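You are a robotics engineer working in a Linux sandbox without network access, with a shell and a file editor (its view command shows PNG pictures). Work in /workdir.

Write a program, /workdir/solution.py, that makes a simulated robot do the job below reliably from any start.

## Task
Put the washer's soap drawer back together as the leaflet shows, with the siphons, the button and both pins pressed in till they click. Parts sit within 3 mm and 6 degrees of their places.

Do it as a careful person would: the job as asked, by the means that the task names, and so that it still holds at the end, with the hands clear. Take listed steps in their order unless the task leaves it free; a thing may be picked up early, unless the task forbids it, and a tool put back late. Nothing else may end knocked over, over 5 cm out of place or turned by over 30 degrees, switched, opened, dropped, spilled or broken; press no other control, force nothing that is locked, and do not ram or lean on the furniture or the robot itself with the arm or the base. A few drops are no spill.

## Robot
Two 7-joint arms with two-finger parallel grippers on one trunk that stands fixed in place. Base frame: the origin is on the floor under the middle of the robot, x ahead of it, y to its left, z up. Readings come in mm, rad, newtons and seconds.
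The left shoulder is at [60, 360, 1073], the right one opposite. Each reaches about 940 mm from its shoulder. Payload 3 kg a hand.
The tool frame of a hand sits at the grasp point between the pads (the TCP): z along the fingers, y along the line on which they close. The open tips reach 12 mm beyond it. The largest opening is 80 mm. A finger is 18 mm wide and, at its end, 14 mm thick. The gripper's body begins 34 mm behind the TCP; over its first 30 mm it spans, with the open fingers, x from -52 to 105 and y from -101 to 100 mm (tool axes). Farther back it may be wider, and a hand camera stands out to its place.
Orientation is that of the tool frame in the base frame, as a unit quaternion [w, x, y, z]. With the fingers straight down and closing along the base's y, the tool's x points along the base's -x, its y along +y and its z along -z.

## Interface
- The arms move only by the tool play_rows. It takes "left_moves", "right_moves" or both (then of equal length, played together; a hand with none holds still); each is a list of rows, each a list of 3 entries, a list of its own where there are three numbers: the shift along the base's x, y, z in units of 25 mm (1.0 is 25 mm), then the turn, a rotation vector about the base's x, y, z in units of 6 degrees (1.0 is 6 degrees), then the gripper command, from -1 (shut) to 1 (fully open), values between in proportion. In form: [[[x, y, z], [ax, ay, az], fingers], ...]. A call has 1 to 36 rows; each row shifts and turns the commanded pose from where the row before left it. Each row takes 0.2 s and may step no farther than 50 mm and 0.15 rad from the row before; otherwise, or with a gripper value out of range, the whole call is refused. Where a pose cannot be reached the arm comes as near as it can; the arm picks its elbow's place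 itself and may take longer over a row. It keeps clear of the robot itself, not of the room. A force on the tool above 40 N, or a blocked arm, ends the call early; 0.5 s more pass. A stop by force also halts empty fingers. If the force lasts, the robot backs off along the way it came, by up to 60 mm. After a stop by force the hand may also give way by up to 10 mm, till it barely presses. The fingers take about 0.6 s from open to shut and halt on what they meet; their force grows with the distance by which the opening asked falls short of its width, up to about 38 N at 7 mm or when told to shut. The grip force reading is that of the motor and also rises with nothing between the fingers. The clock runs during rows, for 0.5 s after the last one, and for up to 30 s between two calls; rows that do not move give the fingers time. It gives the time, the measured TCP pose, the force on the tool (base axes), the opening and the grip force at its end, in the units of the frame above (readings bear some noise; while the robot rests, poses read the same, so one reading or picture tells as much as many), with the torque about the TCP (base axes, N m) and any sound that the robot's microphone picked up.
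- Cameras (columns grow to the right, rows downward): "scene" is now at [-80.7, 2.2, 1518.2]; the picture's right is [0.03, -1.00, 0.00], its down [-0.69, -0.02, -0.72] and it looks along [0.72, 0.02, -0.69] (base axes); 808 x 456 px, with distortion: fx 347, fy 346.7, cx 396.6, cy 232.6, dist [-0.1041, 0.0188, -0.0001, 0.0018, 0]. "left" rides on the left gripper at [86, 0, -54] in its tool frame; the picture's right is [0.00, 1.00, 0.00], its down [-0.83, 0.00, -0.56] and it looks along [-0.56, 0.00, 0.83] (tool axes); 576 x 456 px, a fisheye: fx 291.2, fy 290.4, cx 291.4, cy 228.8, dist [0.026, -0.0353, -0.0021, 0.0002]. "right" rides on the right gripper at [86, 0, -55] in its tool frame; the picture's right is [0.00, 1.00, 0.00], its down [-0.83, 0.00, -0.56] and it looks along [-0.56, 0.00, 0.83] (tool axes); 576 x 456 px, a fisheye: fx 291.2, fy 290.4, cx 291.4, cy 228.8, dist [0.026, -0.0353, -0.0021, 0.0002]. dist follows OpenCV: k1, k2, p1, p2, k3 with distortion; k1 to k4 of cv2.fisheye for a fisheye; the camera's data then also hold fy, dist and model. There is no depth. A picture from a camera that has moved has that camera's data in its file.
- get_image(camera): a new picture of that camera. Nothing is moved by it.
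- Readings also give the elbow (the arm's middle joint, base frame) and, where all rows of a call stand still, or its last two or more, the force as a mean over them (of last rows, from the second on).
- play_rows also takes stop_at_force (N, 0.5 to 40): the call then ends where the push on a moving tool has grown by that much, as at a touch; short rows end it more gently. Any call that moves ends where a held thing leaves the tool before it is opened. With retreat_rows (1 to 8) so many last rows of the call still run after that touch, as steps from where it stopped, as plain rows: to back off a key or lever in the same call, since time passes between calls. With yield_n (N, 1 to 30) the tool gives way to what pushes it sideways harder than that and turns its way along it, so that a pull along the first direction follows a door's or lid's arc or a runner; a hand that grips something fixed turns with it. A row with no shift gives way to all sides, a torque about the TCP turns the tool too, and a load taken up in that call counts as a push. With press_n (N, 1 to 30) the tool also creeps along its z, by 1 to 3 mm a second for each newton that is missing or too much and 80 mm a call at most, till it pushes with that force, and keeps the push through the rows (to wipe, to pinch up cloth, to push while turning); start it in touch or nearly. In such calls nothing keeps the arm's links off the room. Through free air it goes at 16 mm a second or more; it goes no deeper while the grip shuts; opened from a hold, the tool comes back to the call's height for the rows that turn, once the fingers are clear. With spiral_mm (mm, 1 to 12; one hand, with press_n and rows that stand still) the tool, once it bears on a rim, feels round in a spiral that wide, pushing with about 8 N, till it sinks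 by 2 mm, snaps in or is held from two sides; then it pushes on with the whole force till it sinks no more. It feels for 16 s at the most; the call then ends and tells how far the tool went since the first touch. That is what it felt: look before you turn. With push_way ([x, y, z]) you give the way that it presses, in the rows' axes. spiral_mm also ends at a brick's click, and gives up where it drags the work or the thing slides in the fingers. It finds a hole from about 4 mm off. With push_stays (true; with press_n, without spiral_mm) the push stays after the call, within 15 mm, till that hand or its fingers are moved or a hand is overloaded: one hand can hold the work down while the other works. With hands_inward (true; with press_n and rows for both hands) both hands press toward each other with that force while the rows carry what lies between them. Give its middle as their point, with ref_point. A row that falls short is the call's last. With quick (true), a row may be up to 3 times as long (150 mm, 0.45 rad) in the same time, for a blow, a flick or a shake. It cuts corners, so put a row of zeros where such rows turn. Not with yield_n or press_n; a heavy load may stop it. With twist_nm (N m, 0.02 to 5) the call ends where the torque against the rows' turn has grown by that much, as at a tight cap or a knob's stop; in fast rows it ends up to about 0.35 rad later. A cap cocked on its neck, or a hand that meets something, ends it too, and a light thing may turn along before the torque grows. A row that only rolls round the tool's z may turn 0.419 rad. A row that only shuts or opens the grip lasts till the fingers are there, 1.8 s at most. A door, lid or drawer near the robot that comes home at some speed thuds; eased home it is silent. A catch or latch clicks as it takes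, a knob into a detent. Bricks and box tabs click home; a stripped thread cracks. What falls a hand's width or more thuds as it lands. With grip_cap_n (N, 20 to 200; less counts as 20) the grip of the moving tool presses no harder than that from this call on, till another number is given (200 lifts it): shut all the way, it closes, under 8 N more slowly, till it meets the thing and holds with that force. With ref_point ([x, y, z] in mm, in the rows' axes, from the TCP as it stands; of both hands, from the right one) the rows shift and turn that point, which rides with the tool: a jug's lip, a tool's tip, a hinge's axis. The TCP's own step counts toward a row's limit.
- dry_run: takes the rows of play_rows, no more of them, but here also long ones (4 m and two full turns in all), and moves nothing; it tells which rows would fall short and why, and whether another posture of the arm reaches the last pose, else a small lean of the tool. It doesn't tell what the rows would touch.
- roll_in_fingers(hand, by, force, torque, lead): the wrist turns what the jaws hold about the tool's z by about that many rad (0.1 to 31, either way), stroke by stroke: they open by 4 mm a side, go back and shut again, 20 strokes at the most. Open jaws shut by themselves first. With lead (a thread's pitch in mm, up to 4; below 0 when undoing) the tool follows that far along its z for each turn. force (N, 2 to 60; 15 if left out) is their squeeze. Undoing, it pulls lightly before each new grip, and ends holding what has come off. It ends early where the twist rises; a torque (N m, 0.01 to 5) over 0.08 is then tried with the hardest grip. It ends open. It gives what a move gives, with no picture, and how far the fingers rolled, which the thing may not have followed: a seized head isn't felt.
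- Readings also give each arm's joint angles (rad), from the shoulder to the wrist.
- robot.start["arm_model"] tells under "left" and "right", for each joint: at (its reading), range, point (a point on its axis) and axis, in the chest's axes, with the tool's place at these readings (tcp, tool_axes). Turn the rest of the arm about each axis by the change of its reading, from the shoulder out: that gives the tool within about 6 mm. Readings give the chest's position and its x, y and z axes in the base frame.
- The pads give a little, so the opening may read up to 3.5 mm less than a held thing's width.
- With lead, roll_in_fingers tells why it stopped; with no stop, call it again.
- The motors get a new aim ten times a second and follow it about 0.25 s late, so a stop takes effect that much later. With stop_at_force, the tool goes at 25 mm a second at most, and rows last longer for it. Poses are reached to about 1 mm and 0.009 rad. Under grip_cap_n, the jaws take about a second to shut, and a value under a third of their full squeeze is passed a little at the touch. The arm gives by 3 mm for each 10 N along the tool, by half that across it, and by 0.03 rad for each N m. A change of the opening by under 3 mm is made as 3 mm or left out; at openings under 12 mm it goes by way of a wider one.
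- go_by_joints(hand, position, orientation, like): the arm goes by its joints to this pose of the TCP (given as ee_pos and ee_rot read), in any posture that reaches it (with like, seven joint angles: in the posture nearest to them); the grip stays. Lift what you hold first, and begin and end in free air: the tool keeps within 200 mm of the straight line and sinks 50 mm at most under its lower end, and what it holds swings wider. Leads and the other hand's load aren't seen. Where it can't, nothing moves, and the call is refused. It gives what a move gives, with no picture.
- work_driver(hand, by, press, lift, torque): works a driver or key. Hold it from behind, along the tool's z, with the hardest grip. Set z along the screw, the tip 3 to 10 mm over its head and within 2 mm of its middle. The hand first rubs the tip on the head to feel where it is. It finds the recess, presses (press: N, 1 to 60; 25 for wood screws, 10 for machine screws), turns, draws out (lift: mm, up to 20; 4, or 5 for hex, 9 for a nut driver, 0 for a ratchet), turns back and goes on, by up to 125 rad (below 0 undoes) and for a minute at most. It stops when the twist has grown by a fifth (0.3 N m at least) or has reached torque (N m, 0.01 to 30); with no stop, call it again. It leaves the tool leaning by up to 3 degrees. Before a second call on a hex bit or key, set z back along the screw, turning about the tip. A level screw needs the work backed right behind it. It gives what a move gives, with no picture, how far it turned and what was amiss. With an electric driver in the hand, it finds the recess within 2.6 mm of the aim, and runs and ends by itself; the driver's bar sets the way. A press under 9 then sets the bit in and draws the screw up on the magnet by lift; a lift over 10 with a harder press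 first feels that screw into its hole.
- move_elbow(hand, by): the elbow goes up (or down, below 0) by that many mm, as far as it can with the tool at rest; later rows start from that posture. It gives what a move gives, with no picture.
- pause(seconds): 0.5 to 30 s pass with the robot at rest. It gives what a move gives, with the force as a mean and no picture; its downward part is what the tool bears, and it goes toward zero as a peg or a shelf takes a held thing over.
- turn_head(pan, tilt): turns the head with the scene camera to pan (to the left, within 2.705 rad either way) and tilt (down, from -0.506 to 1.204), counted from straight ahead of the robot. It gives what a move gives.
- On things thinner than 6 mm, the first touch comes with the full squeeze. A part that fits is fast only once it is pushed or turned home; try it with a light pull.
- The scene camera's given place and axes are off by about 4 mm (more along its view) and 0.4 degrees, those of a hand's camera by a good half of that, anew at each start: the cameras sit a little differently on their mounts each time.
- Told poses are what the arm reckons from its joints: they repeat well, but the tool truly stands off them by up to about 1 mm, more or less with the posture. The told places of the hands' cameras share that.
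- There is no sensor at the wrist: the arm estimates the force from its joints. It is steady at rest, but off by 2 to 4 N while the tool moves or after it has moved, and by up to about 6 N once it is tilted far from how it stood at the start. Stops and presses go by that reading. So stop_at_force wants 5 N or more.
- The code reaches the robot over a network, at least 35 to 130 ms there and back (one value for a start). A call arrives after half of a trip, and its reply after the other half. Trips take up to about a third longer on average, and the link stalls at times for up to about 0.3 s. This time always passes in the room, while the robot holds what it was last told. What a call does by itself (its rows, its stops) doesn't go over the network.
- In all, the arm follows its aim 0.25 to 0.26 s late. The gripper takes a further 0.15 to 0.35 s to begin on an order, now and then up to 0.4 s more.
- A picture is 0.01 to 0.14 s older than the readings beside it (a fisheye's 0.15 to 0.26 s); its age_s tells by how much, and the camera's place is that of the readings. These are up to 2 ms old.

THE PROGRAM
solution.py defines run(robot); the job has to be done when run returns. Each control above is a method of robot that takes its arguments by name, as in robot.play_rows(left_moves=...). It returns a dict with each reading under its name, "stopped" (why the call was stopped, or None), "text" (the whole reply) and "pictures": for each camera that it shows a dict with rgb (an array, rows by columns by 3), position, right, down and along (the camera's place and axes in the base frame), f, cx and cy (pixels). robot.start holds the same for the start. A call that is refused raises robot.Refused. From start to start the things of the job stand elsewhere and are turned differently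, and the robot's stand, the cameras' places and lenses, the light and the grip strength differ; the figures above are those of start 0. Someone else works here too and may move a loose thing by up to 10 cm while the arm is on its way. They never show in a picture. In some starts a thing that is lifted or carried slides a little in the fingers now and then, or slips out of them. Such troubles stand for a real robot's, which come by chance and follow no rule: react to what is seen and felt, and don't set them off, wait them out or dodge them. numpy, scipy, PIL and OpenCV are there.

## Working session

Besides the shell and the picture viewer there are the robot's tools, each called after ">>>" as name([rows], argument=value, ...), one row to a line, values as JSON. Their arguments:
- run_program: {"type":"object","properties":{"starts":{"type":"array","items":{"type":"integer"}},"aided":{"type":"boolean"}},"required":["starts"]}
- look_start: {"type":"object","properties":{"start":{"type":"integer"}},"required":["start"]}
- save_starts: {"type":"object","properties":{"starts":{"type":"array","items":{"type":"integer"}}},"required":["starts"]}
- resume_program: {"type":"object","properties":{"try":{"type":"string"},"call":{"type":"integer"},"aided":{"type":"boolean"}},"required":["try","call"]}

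Start 0 reads:
t: 0.0
left_ee_pos: [528.9, 168.3, 1041.1]
left_ee_rot: [0.0, 0.0, 1.0, 0.0]
left_wrist_force: [0.0, 0.0, 0.0]
left_ft_torque: [0.0, 0.0, 0.0]
left_opening: 80.1
left_finger_force: 0.1
left_joint angles: [0.271, -0.089, 0.117, 2.253, 0.012, 0.976, 0.379]
left_elbow: [108.9, 336.0, 1395.0]
right_ee_pos: [467.3, -271.2, 1006.7]
right_ee_rot: [-0.001, 0.002, 1.0, 0.001]
right_wrist_force: [0.0, 0.0, 0.0]
right_ft_torque: [0.0, 0.0, 0.0]
right_opening: 80.1
right_finger_force: 0.2
right_joint angles: [0.103, -0.311, 0.112, 2.581, 0.045, 0.869, 0.183]
right_elbow: [40.9, -352.9, 1399.0]
chest position: [-0.1, -0.1, 1073.1]
chest axes: [[1.0, -0.0002, 0.0], [0.0002, 1.0, 0.0], [0.0, 0.0, 1.0]]
head pan, tilt: [0.028, 0.761]
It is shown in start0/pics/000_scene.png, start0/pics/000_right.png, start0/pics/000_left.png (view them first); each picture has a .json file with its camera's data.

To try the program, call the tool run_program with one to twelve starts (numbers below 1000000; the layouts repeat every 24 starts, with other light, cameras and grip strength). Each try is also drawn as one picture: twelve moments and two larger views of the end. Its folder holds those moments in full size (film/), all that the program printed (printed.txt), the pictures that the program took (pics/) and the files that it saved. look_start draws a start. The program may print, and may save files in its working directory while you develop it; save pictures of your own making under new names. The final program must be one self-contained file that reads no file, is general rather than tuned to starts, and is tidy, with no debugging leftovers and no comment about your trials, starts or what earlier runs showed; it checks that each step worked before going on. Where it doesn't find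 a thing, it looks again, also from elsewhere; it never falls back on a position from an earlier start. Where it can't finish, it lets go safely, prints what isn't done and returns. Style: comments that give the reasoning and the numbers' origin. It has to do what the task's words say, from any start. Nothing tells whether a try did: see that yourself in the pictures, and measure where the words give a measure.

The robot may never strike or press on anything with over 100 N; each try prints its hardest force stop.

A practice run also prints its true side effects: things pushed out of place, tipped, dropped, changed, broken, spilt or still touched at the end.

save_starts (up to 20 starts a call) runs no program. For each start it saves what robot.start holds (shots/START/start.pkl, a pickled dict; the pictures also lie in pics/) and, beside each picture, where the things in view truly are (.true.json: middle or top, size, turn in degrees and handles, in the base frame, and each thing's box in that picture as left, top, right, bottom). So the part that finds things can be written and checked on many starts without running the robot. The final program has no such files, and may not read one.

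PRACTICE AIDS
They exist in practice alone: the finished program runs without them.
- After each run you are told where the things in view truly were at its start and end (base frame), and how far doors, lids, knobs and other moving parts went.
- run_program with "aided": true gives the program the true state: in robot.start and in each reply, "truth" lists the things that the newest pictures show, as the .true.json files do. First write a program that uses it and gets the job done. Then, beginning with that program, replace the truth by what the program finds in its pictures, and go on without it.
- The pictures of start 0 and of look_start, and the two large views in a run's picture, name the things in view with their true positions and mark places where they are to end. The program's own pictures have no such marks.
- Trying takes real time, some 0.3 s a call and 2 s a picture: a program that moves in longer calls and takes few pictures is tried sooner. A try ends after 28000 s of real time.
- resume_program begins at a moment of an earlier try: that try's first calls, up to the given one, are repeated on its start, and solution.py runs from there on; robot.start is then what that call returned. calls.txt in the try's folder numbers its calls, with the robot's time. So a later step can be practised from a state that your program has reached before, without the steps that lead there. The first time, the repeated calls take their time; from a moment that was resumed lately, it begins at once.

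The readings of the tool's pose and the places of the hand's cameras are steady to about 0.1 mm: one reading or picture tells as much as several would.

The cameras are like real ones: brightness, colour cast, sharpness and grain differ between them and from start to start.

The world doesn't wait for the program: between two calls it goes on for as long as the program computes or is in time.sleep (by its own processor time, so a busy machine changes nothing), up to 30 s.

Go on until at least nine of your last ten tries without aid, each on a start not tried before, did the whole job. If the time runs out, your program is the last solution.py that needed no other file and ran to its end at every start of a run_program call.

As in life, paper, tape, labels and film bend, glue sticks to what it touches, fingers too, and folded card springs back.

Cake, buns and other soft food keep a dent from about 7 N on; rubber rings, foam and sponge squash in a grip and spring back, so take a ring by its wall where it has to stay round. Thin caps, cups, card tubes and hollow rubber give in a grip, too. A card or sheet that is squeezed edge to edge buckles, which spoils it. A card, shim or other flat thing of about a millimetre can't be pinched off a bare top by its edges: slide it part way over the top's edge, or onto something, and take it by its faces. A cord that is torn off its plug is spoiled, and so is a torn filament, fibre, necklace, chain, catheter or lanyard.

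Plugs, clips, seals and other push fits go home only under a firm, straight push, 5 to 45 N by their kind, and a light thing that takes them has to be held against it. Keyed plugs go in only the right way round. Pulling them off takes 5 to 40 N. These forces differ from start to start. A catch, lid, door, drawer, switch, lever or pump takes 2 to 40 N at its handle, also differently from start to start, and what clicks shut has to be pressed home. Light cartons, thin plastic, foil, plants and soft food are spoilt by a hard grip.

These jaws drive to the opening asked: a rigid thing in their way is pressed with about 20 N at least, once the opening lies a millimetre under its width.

```bash
cd /workdir; ls -laR . | head -50; cat start0/pics/*.json; nproc; free -g; python3 -c "import cv2, scipy, numpy; print(cv2.__version__, scipy.__version__, numpy.__version__)"; pip list 2>/dev/null
```

```text
.:
total 16
drwxr-xr-x  4 agent agent 4096 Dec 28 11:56 .
drwxr-xr-x 22 root  root  4096 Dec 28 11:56 ..
drwxr-xr-x  2 agent agent 4096 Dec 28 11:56 pics
drwxr-xr-x  3 agent agent 4096 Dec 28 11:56 start0

./pics:
total 8
drwxr-xr-x 2 agent agent 4096 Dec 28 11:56 .
drwxr-xr-x 4 agent agent 4096 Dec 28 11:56 ..

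./start0:
total 12
drwxr-xr-x 3 agent agent 4096 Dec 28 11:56 .
drwxr-xr-x 4 agent agent 4096 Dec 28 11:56 ..
drwxr-xr-x 2 agent agent 4096 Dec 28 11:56 pics

./start0/pics:
total 1172
drwxr-xr-x 2 agent agent   4096 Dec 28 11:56 .
drwxr-xr-x 3 agent agent   4096 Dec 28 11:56 ..
-rw-r--r-- 1 agent agent    269 Jan  1  1970 000_left.json
-rw-r--r-- 1 agent agent 322830 Jan  1  1970 000_left.png
-rw-r--r-- 1 agent agent    270 Jan  1  1970 000_right.json
-rw-r--r-- 1 agent agent 362822 Jan  1  1970 000_right.png
-rw-r--r-- 1 agent agent    272 Jan  1  1970 000_scene.json
-rw-r--r-- 1 agent agent 488364 Jan  1  1970 000_scene.png
{"position": [444.6, 167.8, 1094.9], "right": [0.0005, 1.0, 0.0007], "down": [0.8269, -0.0008, 0.5624], "along": [0.5624, 0.0003, -0.8269], "f": 291.2, "cx": 291.4, "cy": 228.8, "fy": 290.4, "dist": [0.026, -0.0353, -0.0021, 0.0002], "model": "fisheye", "age_s": 0.198}{"position": [381.1, -270.9, 1061.1], "right": [0.0046, 1.0, 0.0016], "down": [0.8275, -0.0047, 0.5615], "along": [0.5615, -0.0013, -0.8275], "f": 291.2, "cx": 291.4, "cy": 228.8, "fy": 290.4, "dist": [0.026, -0.0353, -0.0021, 0.0002], "model": "fisheye", "age_s": 0.24}{"position": [-80.7, 2.2, 1518.2], "right": [0.027, -0.9996, 0.0], "down": [-0.6889, -0.0186, -0.7246], "along": [0.7244, 0.0195, -0.6891], "f": 347.0, "cx": 396.6, "cy": 232.6, "fy": 346.7, "dist": [-0.1041, 0.0188, -0.0001, 0.0018, 0], "model": "radial", "age_s": 0.033}2
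               total        used        free      shared  buff/cache   available
Mem:               3           0           3           0           0           3
Swap:              0           0           0
4.12.0 1.16.1 2.3.5
```

View /workdir/start0/pics/000_scene.png

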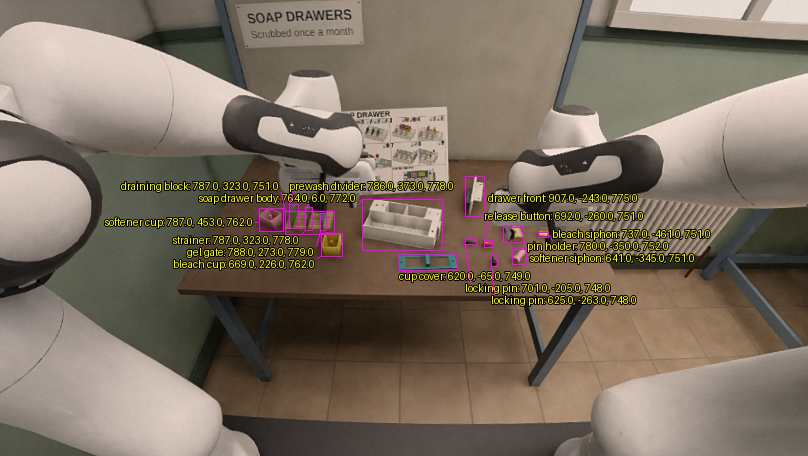

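View /workdir/start0/pics/000_right.png

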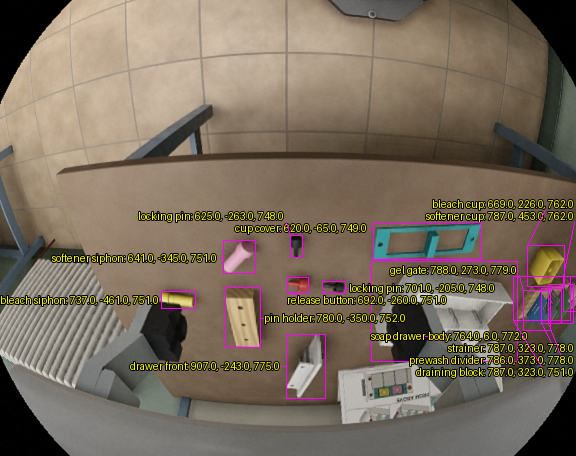

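View /workdir/start0/pics/000_left.png

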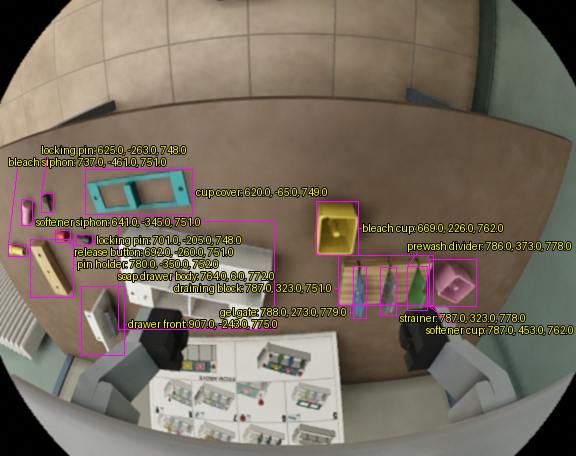

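>>> save_starts(starts=[0,1,2,3,4,5,6,7,8,9,10,11])

```text
shots/0: start.pkl, pics/000_scene.true.json, pics/000_right.true.json, pics/000_left.true.json
shots/1: start.pkl, pics/000_scene.true.json, pics/000_right.true.json, pics/000_left.true.json
shots/2: start.pkl, pics/000_scene.true.json, pics/000_right.true.json, pics/000_left.true.json
shots/3: start.pkl, pics/000_scene.true.json, pics/000_right.true.json, pics/000_left.true.json
shots/4: start.pkl, pics/000_scene.true.json, pics/000_right.true.json, pics/000_left.true.json
shots/5: start.pkl, pics/000_scene.true.json, pics/000_right.true.json, pics/000_left.true.json
shots/6: start.pkl, pics/000_scene.true.json, pics/000_right.true.json, pics/000_left.true.json
shots/7: start.pkl, pics/000_scene.true.json, pics/000_right.true.json, pics/000_left.true.json
shots/8: start.pkl, pics/000_scene.true.json, pics/000_right.true.json, pics/000_left.true.json
shots/9: start.pkl, pics/000_scene.true.json, pics/000_right.true.json, pics/000_left.true.json
shots/10: start.pkl, pics/000_scene.true.json, pics/000_right.true.json, pics/000_left.true.json
shots/11: start.pkl, pics/000_scene.true.json, pics/000_right.true.json, pics/000_left.true.json
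```

>>> look_start(start=1)

```text
t: 0.0
left_ee_pos: [540.3, 298.0, 1007.5]
left_ee_rot: [0.001, 0.001, 1.0, 0.0]
left_wrist_force: [0.0, 0.0, 0.0]
left_ft_torque: [0.0, 0.0, 0.0]
left_opening: 79.9
left_finger_force: 0.0
left_joint angles: [0.072, -0.108, 0.056, 2.372, 0.007, 0.878, 0.122]
left_elbow: [107.0, 351.9, 1395.9]
right_ee_pos: [550.6, -245.9, 1070.3]
right_ee_rot: [0.001, 0.0, 1.0, -0.001]
right_wrist_force: [0.0, 0.0, 0.0]
right_ft_torque: [0.0, 0.0, 0.0]
right_opening: 79.9
right_finger_force: 0.1
right_joint angles: [0.136, -0.127, 0.091, 2.22, 0.012, 1.049, 0.218]
right_elbow: [100.0, -346.8, 1396.9]
chest position: [-0.1, 0.1, 1072.9]
chest axes: [[1.0, 0.0, 0.0], [0.0, 1.0, 0.0], [0.0, 0.0, 1.0]]
head pan, tilt: [0.089, 0.787]
pictures: runs/002_start1/pics/000_scene.png, runs/002_start1/pics/000_right.png, runs/002_start1/pics/000_left.png
```

```bash
cd /workdir; ls shots/0 shots/0/pics; cat shots/0/pics/000_scene.true.json; echo; python3 -c "
import pickle
d=pickle.load(open('shots/0/start.pkl','rb'))
for k,v in d.items():
    if k=='pictures':
        for c,p in v.items(): print(c,{a:(b if a!='rgb' else b.shape) for a,b in p.items()})
    else: print(k,':',v)
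"
```

```text
shots/0:
pics
start.pkl

shots/0/pics:
000_left.json
000_left.png
000_left.true.json
000_right.json
000_right.png
000_right.true.json
000_scene.json
000_scene.png
000_scene.true.json
{"time_s": 0.0, "things": [{"name": "soap drawer body", "centre": [764.0, 6.0, 772.0], "size": [237.0, 136.0, 64.0], "yaw": -104.0, "tilt": 0, "foot_top_z": [740.0, 804.0], "box": [362, 199, 442, 250]}, {"name": "strainer", "centre": [787.0, 323.0, 778.0], "size": [3.0, 74.0, 64.0], "yaw": -89.0, "tilt": 0, "foot_top_z": [746.0, 810.0], "box": [305, 207, 312, 230]}, {"name": "gel gate", "centre": [788.0, 273.0, 779.0], "size": [3.0, 74.0, 66.0], "yaw": -89.0, "tilt": 0, "foot_top_z": [746.0, 812.0], "box": [320, 213, 326, 230]}, {"name": "prewash divider", "centre": [786.0, 373.0, 778.0], "size": [3.0, 74.0, 65.0], "yaw": -89.0, "tilt": 0, "foot_top_z": [746.0, 811.0], "box": [289, 204, 298, 228]}, {"name": "softener cup", "centre": [787.0, 453.0, 762.0], "size": [62.0, 50.0, 44.0], "yaw": 60.0, "tilt": 0, "foot_top_z": [740.0, 784.0], "box": [259, 208, 283, 231]}, {"name": "bleach cup", "centre": [669.0, 226.0, 762.0], "size": [62.0, 50.0, 44.0], "yaw": -1.0, "tilt": 0, "foot_top_z": [740.0, 784.0], "box": [321, 233, 342, 256]}, {"name": "cup cover", "centre": [620.0, -65.0, 749.0], "size": [172.0, 54.0, 18.0], "yaw": -87.0, "tilt": 0, "foot_top_z": [740.0, 758.0], "box": [399, 254, 457, 270]}, {"name": "drawer front", "centre": [907.0, -243.0, 775.0], "size": [50.0, 152.0, 70.0], "yaw": 77.0, "tilt": 0, "foot_top_z": [740.0, 810.0], "box": [465, 176, 484, 216]}, {"name": "softener siphon", "centre": [641.0, -345.0, 751.0], "size": [23.0, 23.0, 54.0], "yaw": -39.0, "tilt": 87, "foot_top_z": [738.0, 764.0], "box": [512, 249, 526, 264]}, {"name": "bleach siphon", "centre": [737.0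, -461.0, 751.0], "size": [23.0, 23.0, 54.0], "yaw": 81.0, "tilt": 87, "foot_top_z": [738.0, 764.0], "box": [538, 232, 548, 237]}, {"name": "release button", "centre": [692.0, -260.0, 751.0], "size": [22.0, 22.0, 29.0], "yaw": 82.0, "tilt": 92, "foot_top_z": [740.0, 762.0], "box": [484, 240, 493, 247]}, {"name": "locking pin", "centre": [701.0, -205.0, 748.0], "size": [16.0, 16.0, 33.0], "yaw": 153.0, "tilt": 92, "foot_top_z": [738.0, 758.0], "box": [465, 239, 476, 244]}, {"name": "locking pin", "centre": [625.0, -263.0, 748.0], "size": [16.0, 16.0, 33.0], "yaw": 101.0, "tilt": 92, "foot_top_z": [738.0, 758.0], "box": [491, 255, 497, 266]}, {"name": "pin holder", "centre": [780.0, -350.0, 752.0], "size": [44.0, 136.0, 24.0], "yaw": -90.0, "tilt": 0, "foot_top_z": [740.0, 764.0], "box": [503, 227, 523, 242]}, {"name": "draining block", "centre": [787.0, 323.0, 751.0], "size": [150.0, 90.0, 22.0], "yaw": -89.0, "tilt": 0, "foot_top_z": [740.0, 762.0], "box": [285, 211, 334, 234]}]}
stopped : None
text : t: 0.0
left_ee_pos: [528.9, 168.3, 1041.1]
left_ee_rot: [0.0, 0.0, 1.0, 0.0]
left_wrist_force: [0.0, 0.0, 0.0]
left_ft_torque: [0.0, 0.0, 0.0]
left_opening: 80.1
left_finger_force: 0.1
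left_joint angles: [0.271, -0.089, 0.117, 2.253, 0.012, 0.976, 0.379]
left_elbow: [108.9, 336.0, 1395.0]
right_ee_pos: [467.3, -271.2, 1006.7]
right_ee_rot: [-0.001, 0.002, 1.0, 0.001]
right_wrist_force: [0.0, 0.0, 0.0]
right_ft_torque: [0.0, 0.0, 0.0]
right_opening: 80.1
right_finger_force: 0.2
right_joint angles: [0.103, -0.311, 0.112, 2.581, 0.045, 0.869, 0.183]
right_elbow: [40.9, -352.9, 1399.0]
chest position: [-0.1, -0.1, 1073.1]
chest axes: [[1.0, -0.0002, 0.0], [0.0002, 1.0, 0.0], [0.0, 0.0, 1.0]]
head pan, tilt: [0.028, 0.761]
t : 0.0
left_ee_pos : [528.9, 168.3, 1041.1]
left_ee_rot : [0.0, 0.0, 1.0, 0.0]
left_wrist_force : [0.0, 0.0, 0.0]
left_ft_torque : [0.0, 0.0, 0.0]
left_opening : 80.1
left_finger_force : 0.1
left_joint angles : [0.271, -0.089, 0.117, 2.253, 0.012, 0.976, 0.379]
left_elbow : [108.9, 336.0, 1395.0]
right_ee_pos : [467.3, -271.2, 1006.7]
right_ee_rot : [-0.001, 0.002, 1.0, 0.001]
right_wrist_force : [0.0, 0.0, 0.0]
right_ft_torque : [0.0, 0.0, 0.0]
right_opening : 80.1
right_finger_force : 0.2
right_joint angles : [0.103, -0.311, 0.112, 2.581, 0.045, 0.869, 0.183]
right_elbow : [40.9, -352.9, 1399.0]
chest position : [-0.1, -0.1, 1073.1]
chest axes : [[1.0, -0.0002, 0.0], [0.0002, 1.0, 0.0], [0.0, 0.0, 1.0]]
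head pan, tilt : [0.028, 0.761]
scene {'position': array([ -80.7,    2.2, 1518.2]), 'right': array([ 0.027 , -0.9996,  0.    ]), 'down': array([-0.6889, -0.0186, -0.7246]), 'along': array([ 0.7244,  0.0195, -0.6891]), 'f': 347.0, 'cx': 396.6, 'cy': 232.6, 'fy': 346.7, 'dist': array([-1.041e-01,  1.880e-02, -1.000e-04,  1.800e-03,  0.000e+00]), 'model': 'radial', 'age_s': 0.033, 'rgb': (456, 808, 3)}
right {'position': array([ 381.1, -270.9, 1061.1]), 'right': array([0.0046, 1.    , 0.0016]), 'down': array([ 0.8275, -0.0047,  0.5615]), 'along': array([ 0.5615, -0.0013, -0.8275]), 'f': 291.2, 'cx': 291.4, 'cy': 228.8, 'fy': 290.4, 'dist': array([ 0.026 , -0.0353, -0.0021,  0.0002]), 'model': 'fisheye', 'age_s': 0.24, 'rgb': (456, 576, 3)}
left {'position': array([ 444.6,  167.8, 1094.9]), 'right': array([5.e-04, 1.e+00, 7.e-04]), 'down': array([ 8.269e-01, -8.000e-04,  5.624e-01]), 'along': array([ 5.624e-01,  3.000e-04, -8.269e-01]), 'f': 291.2, 'cx': 291.4, 'cy': 228.8, 'fy': 290.4, 'dist': array([ 0.026 , -0.0353, -0.0021,  0.0002]), 'model': 'fisheye', 'age_s': 0.198, 'rgb': (456, 576, 3)}
arm_model : {'left': {'at': [0.26983, -0.08866, 0.11641, 2.25392, 0.01222, 0.97599, 0.37891], 'range': [[-2.86234, 2.86234], [-1.72788, 1.72788], [-2.86234, 2.86234], [0.10472, 3.03687], [-2.86234, 2.86234], [-0.57596, 3.12414], [-3.64774, 2.07694]], 'point': [[60.0, 360.0, 0.0], [60.0, 360.0, 0.0], [33.0, 367.5, 314.8], [109.1, 336.5, 322.0], [447.2, 200.8, 175.1], [447.2, 200.8, 175.1], [528.9, 168.3, 68.1]], 'axis': [[0.0, 0.0, -1.0], [0.2665, 0.9638, 0.0], [0.0853, -0.0236, -0.9961], [0.3763, 0.9265, 0.0103], [-0.7694, 0.3063, 0.5605], [0.3699, 0.9291, 0.0001], [0.0002, -0.0002, 1.0]], 'slides': [False, False, False, False, False, False, False], 'tcp': [528.9, 168.3, -31.9], 'tool_axes':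 [[-1.0, -0.0001, 0.0002], [-0.0001, 1.0, 0.0002], [-0.0002, 0.0002, -1.0]]}, 'right': {'at': [0.10245, -0.3098, 0.11153, 2.58169, 0.0459, 0.86952, 0.18309], 'range': [[-2.86234, 2.86234], [-1.72788, 1.72788], [-2.86234, 2.86234], [0.10472, 3.03687], [-2.86234, 2.86234], [-0.57596, 3.12414], [-3.64774, 2.07694]], 'point': [[60.0, -360.0, 0.0], [60.0, -360.0, 0.0], [-35.8, -369.9, 301.0], [40.9, -352.7, 326.0], [381.0, -287.1, 140.8], [381.0, -287.1, 140.8], [467.5, -271.4, 33.7]], 'axis': [[0.0, 0.0, 1.0], [-0.1023, 0.9948, 0.0], [-0.3033, -0.0312, 0.9524], [-0.2071, 0.9777, -0.0339], [0.751, 0.1366, -0.646], [-0.1781, 0.984, 0.0011], [-0.0012, 0.0009, -1.0]], 'slides': [False, False, False, False, False, False, False], 'tcp': [467.4, -271.3, -66.3], 'tool_axes': [[-1.0, 0.004, 0.0012], [0.004, 1.0, 0.0009], [-0.0012, 0.0009, -1.0]]}}
```

View /workdir/runs/002_start1/pics/000_scene.png

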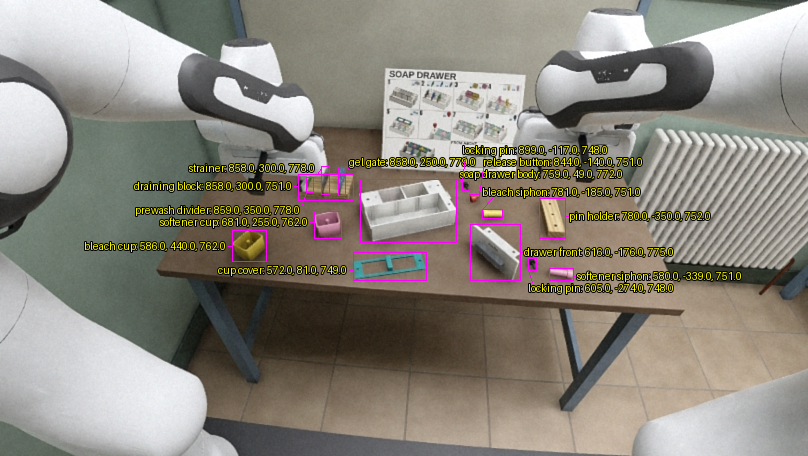

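>>> save_starts(starts=[12,13,14,15,16,17,18,19,20,21,22,23])

```text
shots/12: start.pkl, pics/000_scene.true.json, pics/000_right.true.json, pics/000_left.true.json
shots/13: start.pkl, pics/000_scene.true.json, pics/000_right.true.json, pics/000_left.true.json
shots/14: start.pkl, pics/000_scene.true.json, pics/000_right.true.json, pics/000_left.true.json
shots/15: start.pkl, pics/000_scene.true.json, pics/000_right.true.json, pics/000_left.true.json
shots/16: start.pkl, pics/000_scene.true.json, pics/000_right.true.json, pics/000_left.true.json
shots/17: start.pkl, pics/000_scene.true.json, pics/000_right.true.json, pics/000_left.true.json
shots/18: start.pkl, pics/000_scene.true.json, pics/000_right.true.json, pics/000_left.true.json
shots/19: start.pkl, pics/000_scene.true.json, pics/000_right.true.json, pics/000_left.true.json
shots/20: start.pkl, pics/000_scene.true.json, pics/000_right.true.json, pics/000_left.true.json
shots/21: start.pkl, pics/000_scene.true.json, pics/000_right.true.json, pics/000_left.true.json
shots/22: start.pkl, pics/000_scene.true.json, pics/000_right.true.json, pics/000_left.true.json
shots/23: start.pkl, pics/000_scene.true.json, pics/000_right.true.json, pics/000_left.true.json
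```

```bash
cd /workdir; cat > truths.py <<'E'
import json,glob
def truth(s):
    d={}
    for c in ['scene','left','right']:
        j=json.load(open(f'/workdir/shots/{s}/pics/000_{c}.true.json'))
        for t in j['things']:
            d[(t['name'],tuple(t['centre']))]=t
    return list(d.values())
if __name__=='__main__':
    by={}
    for s in range(24):
        for t in truth(s):
            by.setdefault(t['name'],[]).append((s,t))
    for n,l in by.items():
        print(n,set(tuple(t['size']) for s,t in l))
        print('  ',' '.join(f"{s}:({t['centre'][0]:.0f},{t['centre'][1]:.0f},{t['centre'][2]:.0f}|{t['yaw']:.0f},{t['tilt']})" for s,t in l))
E
python3 truths.py
```

```text
soap drawer body {(237.0, 136.0, 64.0)}
   0:(764,6,772|-104,0) 1:(759,49,772|-68,0) 2:(721,29,772|83,0) 3:(660,189,772|82,0) 4:(793,140,772|93,0) 5:(774,-3,772|4,0) 6:(600,19,772|24,0) 7:(805,-85,772|82,0) 8:(594,128,772|-174,0) 9:(703,-70,772|11,0) 10:(790,26,772|-84,0) 11:(588,143,772|79,0) 12:(797,30,772|138,0) 13:(793,130,772|59,0) 14:(524,65,772|26,0) 15:(728,112,772|106,0) 16:(780,63,772|-156,0) 17:(738,53,772|-11,0) 18:(730,-14,772|-105,0) 19:(788,115,772|106,0) 20:(675,107,772|81,0) 21:(619,-55,772|-70,0) 22:(616,128,772|-86,0) 23:(706,-24,772|-83,0)
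strainer {(3.0, 74.0, 64.0)}
   0:(787,323,778|-89,0) 1:(858,300,778|-91,0) 2:(628,300,778|-88,0) 3:(638,425,778|-91,0) 4:(694,366,778|-87,0) 5:(761,206,778|-51,0) 6:(679,295,778|-101,0) 7:(782,188,778|-111,0) 8:(724,355,778|-87,0) 9:(726,332,778|-80,0) 10:(819,292,778|-72,0) 11:(660,384,778|-69,0) 12:(735,294,778|-113,0) 13:(793,375,778|-90,0) 14:(708,343,778|-105,0) 15:(766,354,778|-59,0) 16:(610,415,778|-86,0) 17:(810,254,778|-67,0) 18:(781,293,778|-114,0) 19:(724,346,778|-90,0) 20:(667,338,778|-96,0) 21:(671,201,778|-86,0) 22:(631,369,778|-79,0) 23:(663,295,778|-67,0)
gel gate {(3.0, 74.0, 66.0)}
   0:(788,273,779|-89,0) 1:(858,250,779|-91,0) 2:(629,250,779|-88,0) 3:(637,375,779|-91,0) 4:(697,316,779|-87,0) 5:(793,167,779|-51,0) 6:(669,246,779|-101,0) 7:(764,141,779|-111,0) 8:(726,305,779|-87,0) 9:(734,283,779|-80,0) 10:(835,245,779|-72,0) 11:(678,337,779|-69,0) 12:(716,248,779|-113,0) 13:(793,325,779|-90,0) 14:(695,295,779|-105,0) 15:(792,311,779|-59,0) 16:(613,365,779|-86,0) 17:(829,208,779|-67,0) 18:(760,248,779|-114,0) 19:(724,296,779|-90,0) 20:(662,288,779|-96,0) 21:(675,151,779|-86,0) 22:(641,320,779|-79,0) 23:(683,249,779|-67,0)
prewash divider {(3.0, 74.0, 65.0)}
   0:(786,373,778|-89,0) 1:(859,350,778|-91,0) 2:(626,350,778|-88,0) 3:(639,475,778|-91,0) 4:(691,416,778|-87,0) 5:(730,245,778|-51,0) 6:(689,344,778|-101,0) 7:(800,235,778|-111,0) 8:(722,405,778|-87,0) 9:(717,381,778|-80,0) 10:(804,340,778|-72,0) 11:(642,430,778|-69,0) 12:(755,341,778|-113,0) 13:(793,425,778|-90,0) 14:(721,391,778|-105,0) 15:(741,397,778|-59,0) 16:(607,465,778|-86,0) 17:(790,300,778|-67,0) 18:(802,339,778|-114,0) 19:(724,396,778|-90,0) 20:(673,387,778|-96,0) 21:(668,251,778|-86,0) 22:(621,418,778|-79,0) 23:(644,341,778|-67,0)
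softener cup {(62.0, 50.0, 44.0)}
   0:(787,453,762|60,0) 1:(681,255,762|111,0) 2:(529,431,762|-171,0) 3:(547,591,762|140,0) 4:(628,511,762|-159,0) 5:(579,252,762|-82,0) 6:(530,364,762|156,0) 7:(632,-55,762|-131,0) 8:(584,319,762|-64,0) 9:(613,470,762|70,0) 10:(537,197,762|6,0) 11:(782,213,762|98,0) 12:(562,383,762|172,0) 13:(891,386,762|100,0) 14:(718,-11,762|122,0) 15:(483,297,762|-119,0) 16:(509,379,762|-98,0) 17:(522,142,762|80,0) 18:(508,128,762|-174,0) 19:(882,344,762|-37,0) 20:(882,318,762|-54,0) 21:(483,158,762|-154,0) 22:(461,504,762|49,0) 23:(849,228,762|-20,0)
bleach cup {(62.0, 50.0, 44.0)}
   0:(669,226,762|-1,0) 1:(586,440,762|-25,0) 2:(418,239,762|-157,0) 3:(502,344,762|4,0) 4:(549,430,762|-177,0) 5:(688,419,762|8,0) 6:(455,227,762|46,0) 7:(594,231,762|31,0) 8:(491,420,762|-94,0) 9:(534,369,762|91,0) 10:(496,46,762|-123,0) 11:(642,559,762|-89,0) 12:(592,150,762|109,0) 13:(685,469,762|142,0) 14:(482,376,762|-117,0) 15:(507,482,762|77,0) 16:(688,578,762|17,0) 17:(676,347,762|-88,0) 18:(587,268,762|-120,0) 19:(591,386,762|-129,0) 20:(629,498,762|130,0) 21:(491,326,762|144,0) 22:(804,431,762|-147,0) 23:(544,36,762|14,0)
cup cover {(172.0, 54.0, 18.0)}
   0:(620,-65,749|-87,0) 1:(572,81,749|106,0) 2:(431,-117,749|62,0) 3:(498,196,749|-78,0) 4:(628,-25,749|-97,0) 5:(557,83,749|89,0) 6:(378,-10,749|-67,0) 7:(536,39,749|-98,0) 8:(812,78,749|-110,0) 9:(559,93,749|-161,0) 10:(595,-106,749|36,0) 11:(483,485,749|68,0) 12:(571,-9,749|60,0) 13:(591,190,749|-79,0) 14:(693,-217,749|-11,0) 15:(513,138,749|-93,0) 16:(541,59,749|-52,0) 17:(522,-37,749|-76,0) 18:(505,-132,749|157,0) 19:(610,65,749|-90,0) 20:(491,315,749|69,0) 21:(463,-44,749|-90,0) 22:(446,241,749|-125,0) 23:(508,-107,749|82,0)
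drawer front {(50.0, 152.0, 70.0)}
   0:(907,-243,775|77,0) 1:(616,-176,775|130,0) 2:(779,-198,775|178,0) 3:(789,-24,775|178,0) 4:(837,-131,775|-105,0) 5:(564,-254,775|-57,0) 6:(655,-206,775|88,0) 7:(923,-356,775|135,0) 8:(852,-335,775|169,0) 9:(547,-460,775|50,0) 10:(834,-217,775|-179,0) 11:(618,-334,775|98,0) 12:(836,-205,775|-170,0) 13:(733,-71,775|-94,0) 14:(410,-149,775|1,0) 15:(725,-137,775|176,0) 16:(570,-160,775|10,0) 17:(838,-165,775|2,0) 18:(842,-308,775|94,0) 19:(637,-162,775|118,0) 20:(592,-145,775|-45,0) 21:(782,-90,775|172,0) 22:(440,59,775|-51,0) 23:(625,-295,775|124,0)
softener siphon {(23.0, 23.0, 54.0)}
   0:(641,-345,751|-39,87) 1:(580,-339,751|80,87) 2:(510,-379,751|65,87) 3:(506,-5,751|84,87) 4:(709,-188,751|155,87) 5:(603,-467,751|44,87) 6:(474,-156,751|59,87) 7:(573,-323,751|-39,87) 8:(522,-12,751|-85,87) 9:(445,-131,751|-86,87) 10:(737,-319,751|-175,87) 11:(789,-87,751|-106,87) 12:(677,-162,751|109,87) 13:(619,-113,751|109,87) 14:(695,-434,751|179,87) 15:(590,-88,751|112,87) 16:(833,-104,751|75,87) 17:(765,-116,751|-105,87) 18:(509,-266,751|-117,87) 19:(803,-120,751|-156,87) 20:(669,-377,751|41,87) 21:(692,-472,751|41,87) 22:(434,-43,751|169,87) 23:(773,-197,751|64,87)
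bleach siphon {(23.0, 23.0, 54.0)}
   0:(737,-461,751|81,87) 1:(781,-185,751|-82,87) 2:(596,-273,751|55,87) 3:(621,10,751|-72,87) 4:(523,-334,751|129,87) 5:(618,-353,751|-2,87) 6:(418,-319,751|-72,87) 7:(645,-470,751|96,87) 8:(697,-71,751|162,87) 9:(656,-203,751|-30,87) 10:(687,-233,751|117,87) 11:(442,167,751|131,87) 12:(741,-186,751|-83,87) 13:(729,-139,751|-1,87) 14:(555,-423,751|-169,87) 15:(520,3,751|141,87) 16:(590,-284,751|165,87) 17:(583,-191,751|110,87) 18:(654,-497,751|26,87) 19:(563,-263,751|24,87) 20:(541,17,751|-72,87) 21:(548,-267,751|-94,87) 22:(509,-319,751|-38,87) 23:(407,-131,750|-152,84)
release button {(22.0, 22.0, 29.0)}
   0:(692,-260,751|82,92) 1:(844,-140,751|119,92) 2:(438,-300,751|-146,92) 3:(685,-315,751|-24,92) 4:(582,-269,751|-46,92) 5:(836,-194,751|134,92) 6:(686,-124,751|-169,92) 7:(629,-403,751|-130,92) 8:(498,-304,751|-100,92) 9:(846,-281,751|-89,92) 10:(818,-354,751|171,92) 11:(515,-116,751|12,92) 12:(676,-244,751|-141,92) 13:(880,-76,751|-106,92) 14:(856,-284,751|-26,92) 15:(648,-308,751|-32,92) 16:(772,-191,751|70,92) 17:(693,-80,751|-24,92) 18:(653,-216,751|-5,92) 19:(639,-382,751|-109,92) 20:(779,-119,751|72,92) 21:(776,-454,751|0,92) 22:(527,-63,751|174,92) 23:(859,-409,751|106,92)
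locking pin {(16.0, 16.0, 33.0)}
   0:(701,-205,748|153,92) 0:(625,-263,748|101,92) 1:(899,-117,748|-68,92) 1:(605,-274,748|89,92) 2:(655,-163,748|-75,92) 2:(541,-157,748|-132,92) 3:(736,-175,748|-104,92) 3:(683,-43,748|-95,92) 4:(715,-31,748|4,92) 4:(900,-215,748|-20,92) 5:(552,-119,748|-108,92) 5:(678,-149,748|-153,92) 6:(770,-246,748|-109,92) 6:(763,-453,748|41,92) 7:(540,-99,748|155,92) 7:(749,-470,748|-173,92) 8:(639,-408,748|-88,92) 8:(618,-161,748|109,92) 9:(760,-210,748|-168,92) 9:(559,-192,748|82,92) 10:(621,-254,748|169,92) 10:(597,-341,748|78,92) 11:(745,-30,748|-102,92) 11:(541,-237,748|149,92) 12:(572,-376,748|-80,92) 12:(543,-310,748|-149,92) 13:(598,19,748|-157,92) 13:(550,-245,748|-163,92) 14:(769,-343,748|-110,92) 14:(549,-98,748|-40,92) 15:(484,-172,748|-114,92) 15:(661,-70,748|-106,92) 16:(762,-111,748|-8,92) 16:(652,-194,748|-91,92) 17:(647,-257,748|-113,92) 17:(823,-472,748|176,92) 18:(727,-355,748|-87,92) 18:(673,-281,748|-118,92) 19:(501,-141,748|-169,92) 19:(827,-189,748|-36,92) 20:(841,-338,748|3,92) 20:(553,-326,748|-179,92) 21:(496,-366,748|-114,92) 21:(718,-225,748|-122,92) 22:(738,5,748|-73,92) 22:(740,-296,748|148,92) 23:(815,-421,748|-14,92) 23:(489,-248,748|-149,92)
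pin holder {(44.0, 136.0, 24.0)}
   0:(780,-350,752|-90,0) 1:(780,-350,752|-90,0) 2:(630,-350,752|-90,0) 3:(680,-250,752|-90,0) 4:(730,-300,752|-90,0) 5:(730,-350,752|-90,0) 6:(580,-400,752|-90,0) 7:(730,-400,752|-90,0) 8:(680,-350,752|-90,0) 9:(680,-350,752|-90,0) 11:(680,-250,752|-90,0) 12:(780,-350,752|-90,0) 13:(780,-250,752|-90,0) 14:(630,-350,752|-90,0) 15:(680,-250,752|-90,0) 16:(730,-250,752|-90,0) 17:(730,-400,752|-90,0) 18:(680,-400,752|-90,0) 19:(730,-300,752|-90,0) 20:(680,-300,752|-90,0) 21:(680,-400,752|-90,0) 22:(630,-250,752|-90,0) 23:(680,-400,752|-90,0)
draining block {(150.0, 90.0, 22.0)}
   0:(787,323,751|-89,0) 1:(858,300,751|-91,0) 2:(628,300,751|-88,0) 3:(638,425,751|-91,0) 4:(694,366,751|-87,0) 5:(761,206,751|-51,0) 6:(679,295,751|-101,0) 7:(782,188,751|-111,0) 8:(724,355,751|-87,0) 9:(726,332,751|-80,0) 10:(819,292,751|-72,0) 11:(660,384,751|-69,0) 12:(735,294,751|-113,0) 13:(793,375,751|-90,0) 14:(708,343,751|-105,0) 15:(766,354,751|-59,0) 16:(610,415,751|-86,0) 17:(810,254,751|-67,0) 18:(781,293,751|-114,0) 19:(724,346,751|-90,0) 20:(667,338,751|-96,0) 21:(671,201,751|-86,0) 22:(631,369,751|-79,0) 23:(663,295,751|-67,0)
leaflet {(420.0, 193.0, 265.0)}
   3:(955,50,873|-92,0) 6:(853,16,873|-90,0) 15:(959,-3,873|-85,0) 21:(971,98,873|-81,0)
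```

```bash
cd /workdir; mkdir -p tmp; python3 -c "
import pickle,cv2,numpy as np
ims=[]
for s in range(24):
    d=pickle.load(open(f'shots/{s}/start.pkl','rb'))
    im=d['pictures']['scene']['rgb'][20:340,130:680,::-1].copy()
    cv2.putText(im,str(s),(5,20),0,0.7,(0,255,255),2)
    ims.append(im)
    print(s,d['left_ee_pos'],d['right_ee_pos'],d['head pan, tilt'],d['pictures']['scene']['position'],d['pictures']['left']['f'],d['pictures']['left']['dist'],d['pictures']['right']['f'])
for k in range(2):
    cv2.imwrite(f'tmp/sheet{k}.png',np.vstack([np.hstack(ims[k*12+r*3:k*12+r*3+3]) for r in range(4)]))
"
```

```text
0 [528.9, 168.3, 1041.1] [467.3, -271.2, 1006.7] [0.028, 0.761] [ -80.7    2.2 1518.2] 291.2 [ 0.026  -0.0353 -0.0021  0.0002] 291.2
1 [540.3, 298.0, 1007.5] [550.6, -245.9, 1070.3] [0.089, 0.787] [ -82.3    7.3 1516. ] 291.2 [ 0.026  -0.0353 -0.0021  0.0002] 291.2
2 [511.4, 204.2, 1068.6] [507.1, -228.3, 1012.4] [0.044, 0.866] [ -85.9    3.3 1509.6] 291.2 [ 0.026  -0.0353 -0.0021  0.0002] 291.2
3 [488.2, 352.8, 1021.4] [685.0, -122.8, 1101.0] [0.166, 0.806] [ -84.    13.4 1514.5] 291.2 [ 0.026  -0.0353 -0.0021  0.0002] 291.2
4 [474.3, 235.2, 1101.9] [550.4, -206.9, 1030.5] [0.105, 0.785] [ -82.2    8.6 1516.2] 291.2 [ 0.026  -0.0353 -0.0021  0.0002] 291.2
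5 [503.8, 162.0, 1038.0] [500.7, -295.0, 1069.2] [-0.056, 0.792] [ -82.3   -4.7 1515.6] 291.2 [ 0.026  -0.0353 -0.0021  0.0002] 291.2
6 [664.2, 195.2, 1059.5] [570.9, -278.6, 1007.0] [-0.037, 0.895] [ -87.5   -2.8 1507.4] 291.2 [ 0.026  -0.0353 -0.0021  0.0002] 291.2
7 [661.5, 124.6, 1100.0] [554.1, -298.1, 1093.1] [-0.126, 0.799] [ -83.1  -10.1 1515. ] 291.2 [ 0.026  -0.0353 -0.0021  0.0002] 291.2
8 [544.8, 342.0, 1014.8] [541.8, -110.6, 1013.7] [0.035, 0.813] [ -83.2    2.8 1513.9] 291.2 [ 0.026  -0.0353 -0.0021  0.0002] 291.2
9 [509.3, 247.0, 1097.9] [649.6, -247.1, 1036.3] [-0.052, 0.815] [ -83.3   -4.2 1513.7] 291.2 [ 0.026  -0.0353 -0.0021  0.0002] 291.2
10 [539.4, 199.0, 1070.2] [468.9, -217.6, 1095.4] [-0.117, 0.84] [ -85.1   -9.3 1511.7] 291.2 [ 0.026  -0.0353 -0.0021  0.0002] 291.2
11 [422.6, 328.3, 1062.5] [484.4, -27.7, 1040.1] [0.098, 0.846] [ -85.2    7.8 1511.2] 291.2 [ 0.026  -0.0353 -0.0021  0.0002] 291.2
12 [504.9, 152.7, 1005.8] [469.6, -258.6, 1030.4] [-0.016, 0.805] [-8.2700e+01 -1.3000e+00  1.5146e+03] 291.2 [ 0.026  -0.0353 -0.0021  0.0002] 291.2
13 [542.1, 347.6, 1084.1] [626.7, -135.7, 1040.7] [0.187, 0.808] [ -84.2   15.  1514.4] 291.2 [ 0.026  -0.0353 -0.0021  0.0002] 291.2
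14 [628.2, 255.2, 1064.4] [586.4, -281.9, 1053.7] [0.051, 0.874] [ -86.4    3.9 1509. ] 291.2 [ 0.026  -0.0353 -0.0021  0.0002] 291.2
15 [558.2, 327.3, 1006.9] [675.0, -139.5, 1076.0] [0.14, 0.812] [ -83.8   11.3 1514. ] 291.2 [ 0.026  -0.0353 -0.0021  0.0002] 291.2
16 [504.0, 175.8, 1087.1] [499.0, -158.2, 1057.9] [0.185, 0.833] [ -85.5   14.7 1512.4] 291.2 [ 0.026  -0.0353 -0.0021  0.0002] 291.2
17 [649.2, 203.1, 1014.5] [600.9, -301.1, 1051.9] [-0.089, 0.792] [ -82.5   -7.2 1515.6] 291.2 [ 0.026  -0.0353 -0.0021  0.0002] 291.2
18 [496.4, 151.2, 1044.5] [529.7, -335.5, 1010.8] [-0.021, 0.822] [ -83.6   -1.7 1513.2] 291.2 [ 0.026  -0.0353 -0.0021  0.0002] 291.2
19 [556.3, 210.2, 1070.6] [601.0, -253.8, 1050.5] [-0.012, 0.791] [-8.2100e+01 -1.0000e+00  1.5157e+03] 291.2 [ 0.026  -0.0353 -0.0021  0.0002] 291.2
20 [506.6, 269.5, 1026.1] [554.4, -113.9, 1013.3] [0.01, 0.859] [-8.5400e+01  9.0000e-01  1.5103e+03] 291.2 [ 0.026  -0.0353 -0.0021  0.0002] 291.2
21 [684.2, 135.7, 1060.1] [493.7, -226.3, 1054.5] [0.038, 0.845] [ -84.7    3.1 1511.3] 291.2 [ 0.026  -0.0353 -0.0021  0.0002] 291.2
22 [533.5, 303.2, 1091.4] [645.9, -213.8, 1100.3] [0.15, 0.88] [ -87.4   11.6 1508.7] 291.2 [ 0.026  -0.0353 -0.0021  0.0002] 291.2
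23 [633.3, 202.4, 1012.6] [549.9, -271.4, 1007.8] [0.059, 0.866] [ -85.9    4.7 1509.8] 291.2 [ 0.026  -0.0353 -0.0021  0.0002] 291.2
```

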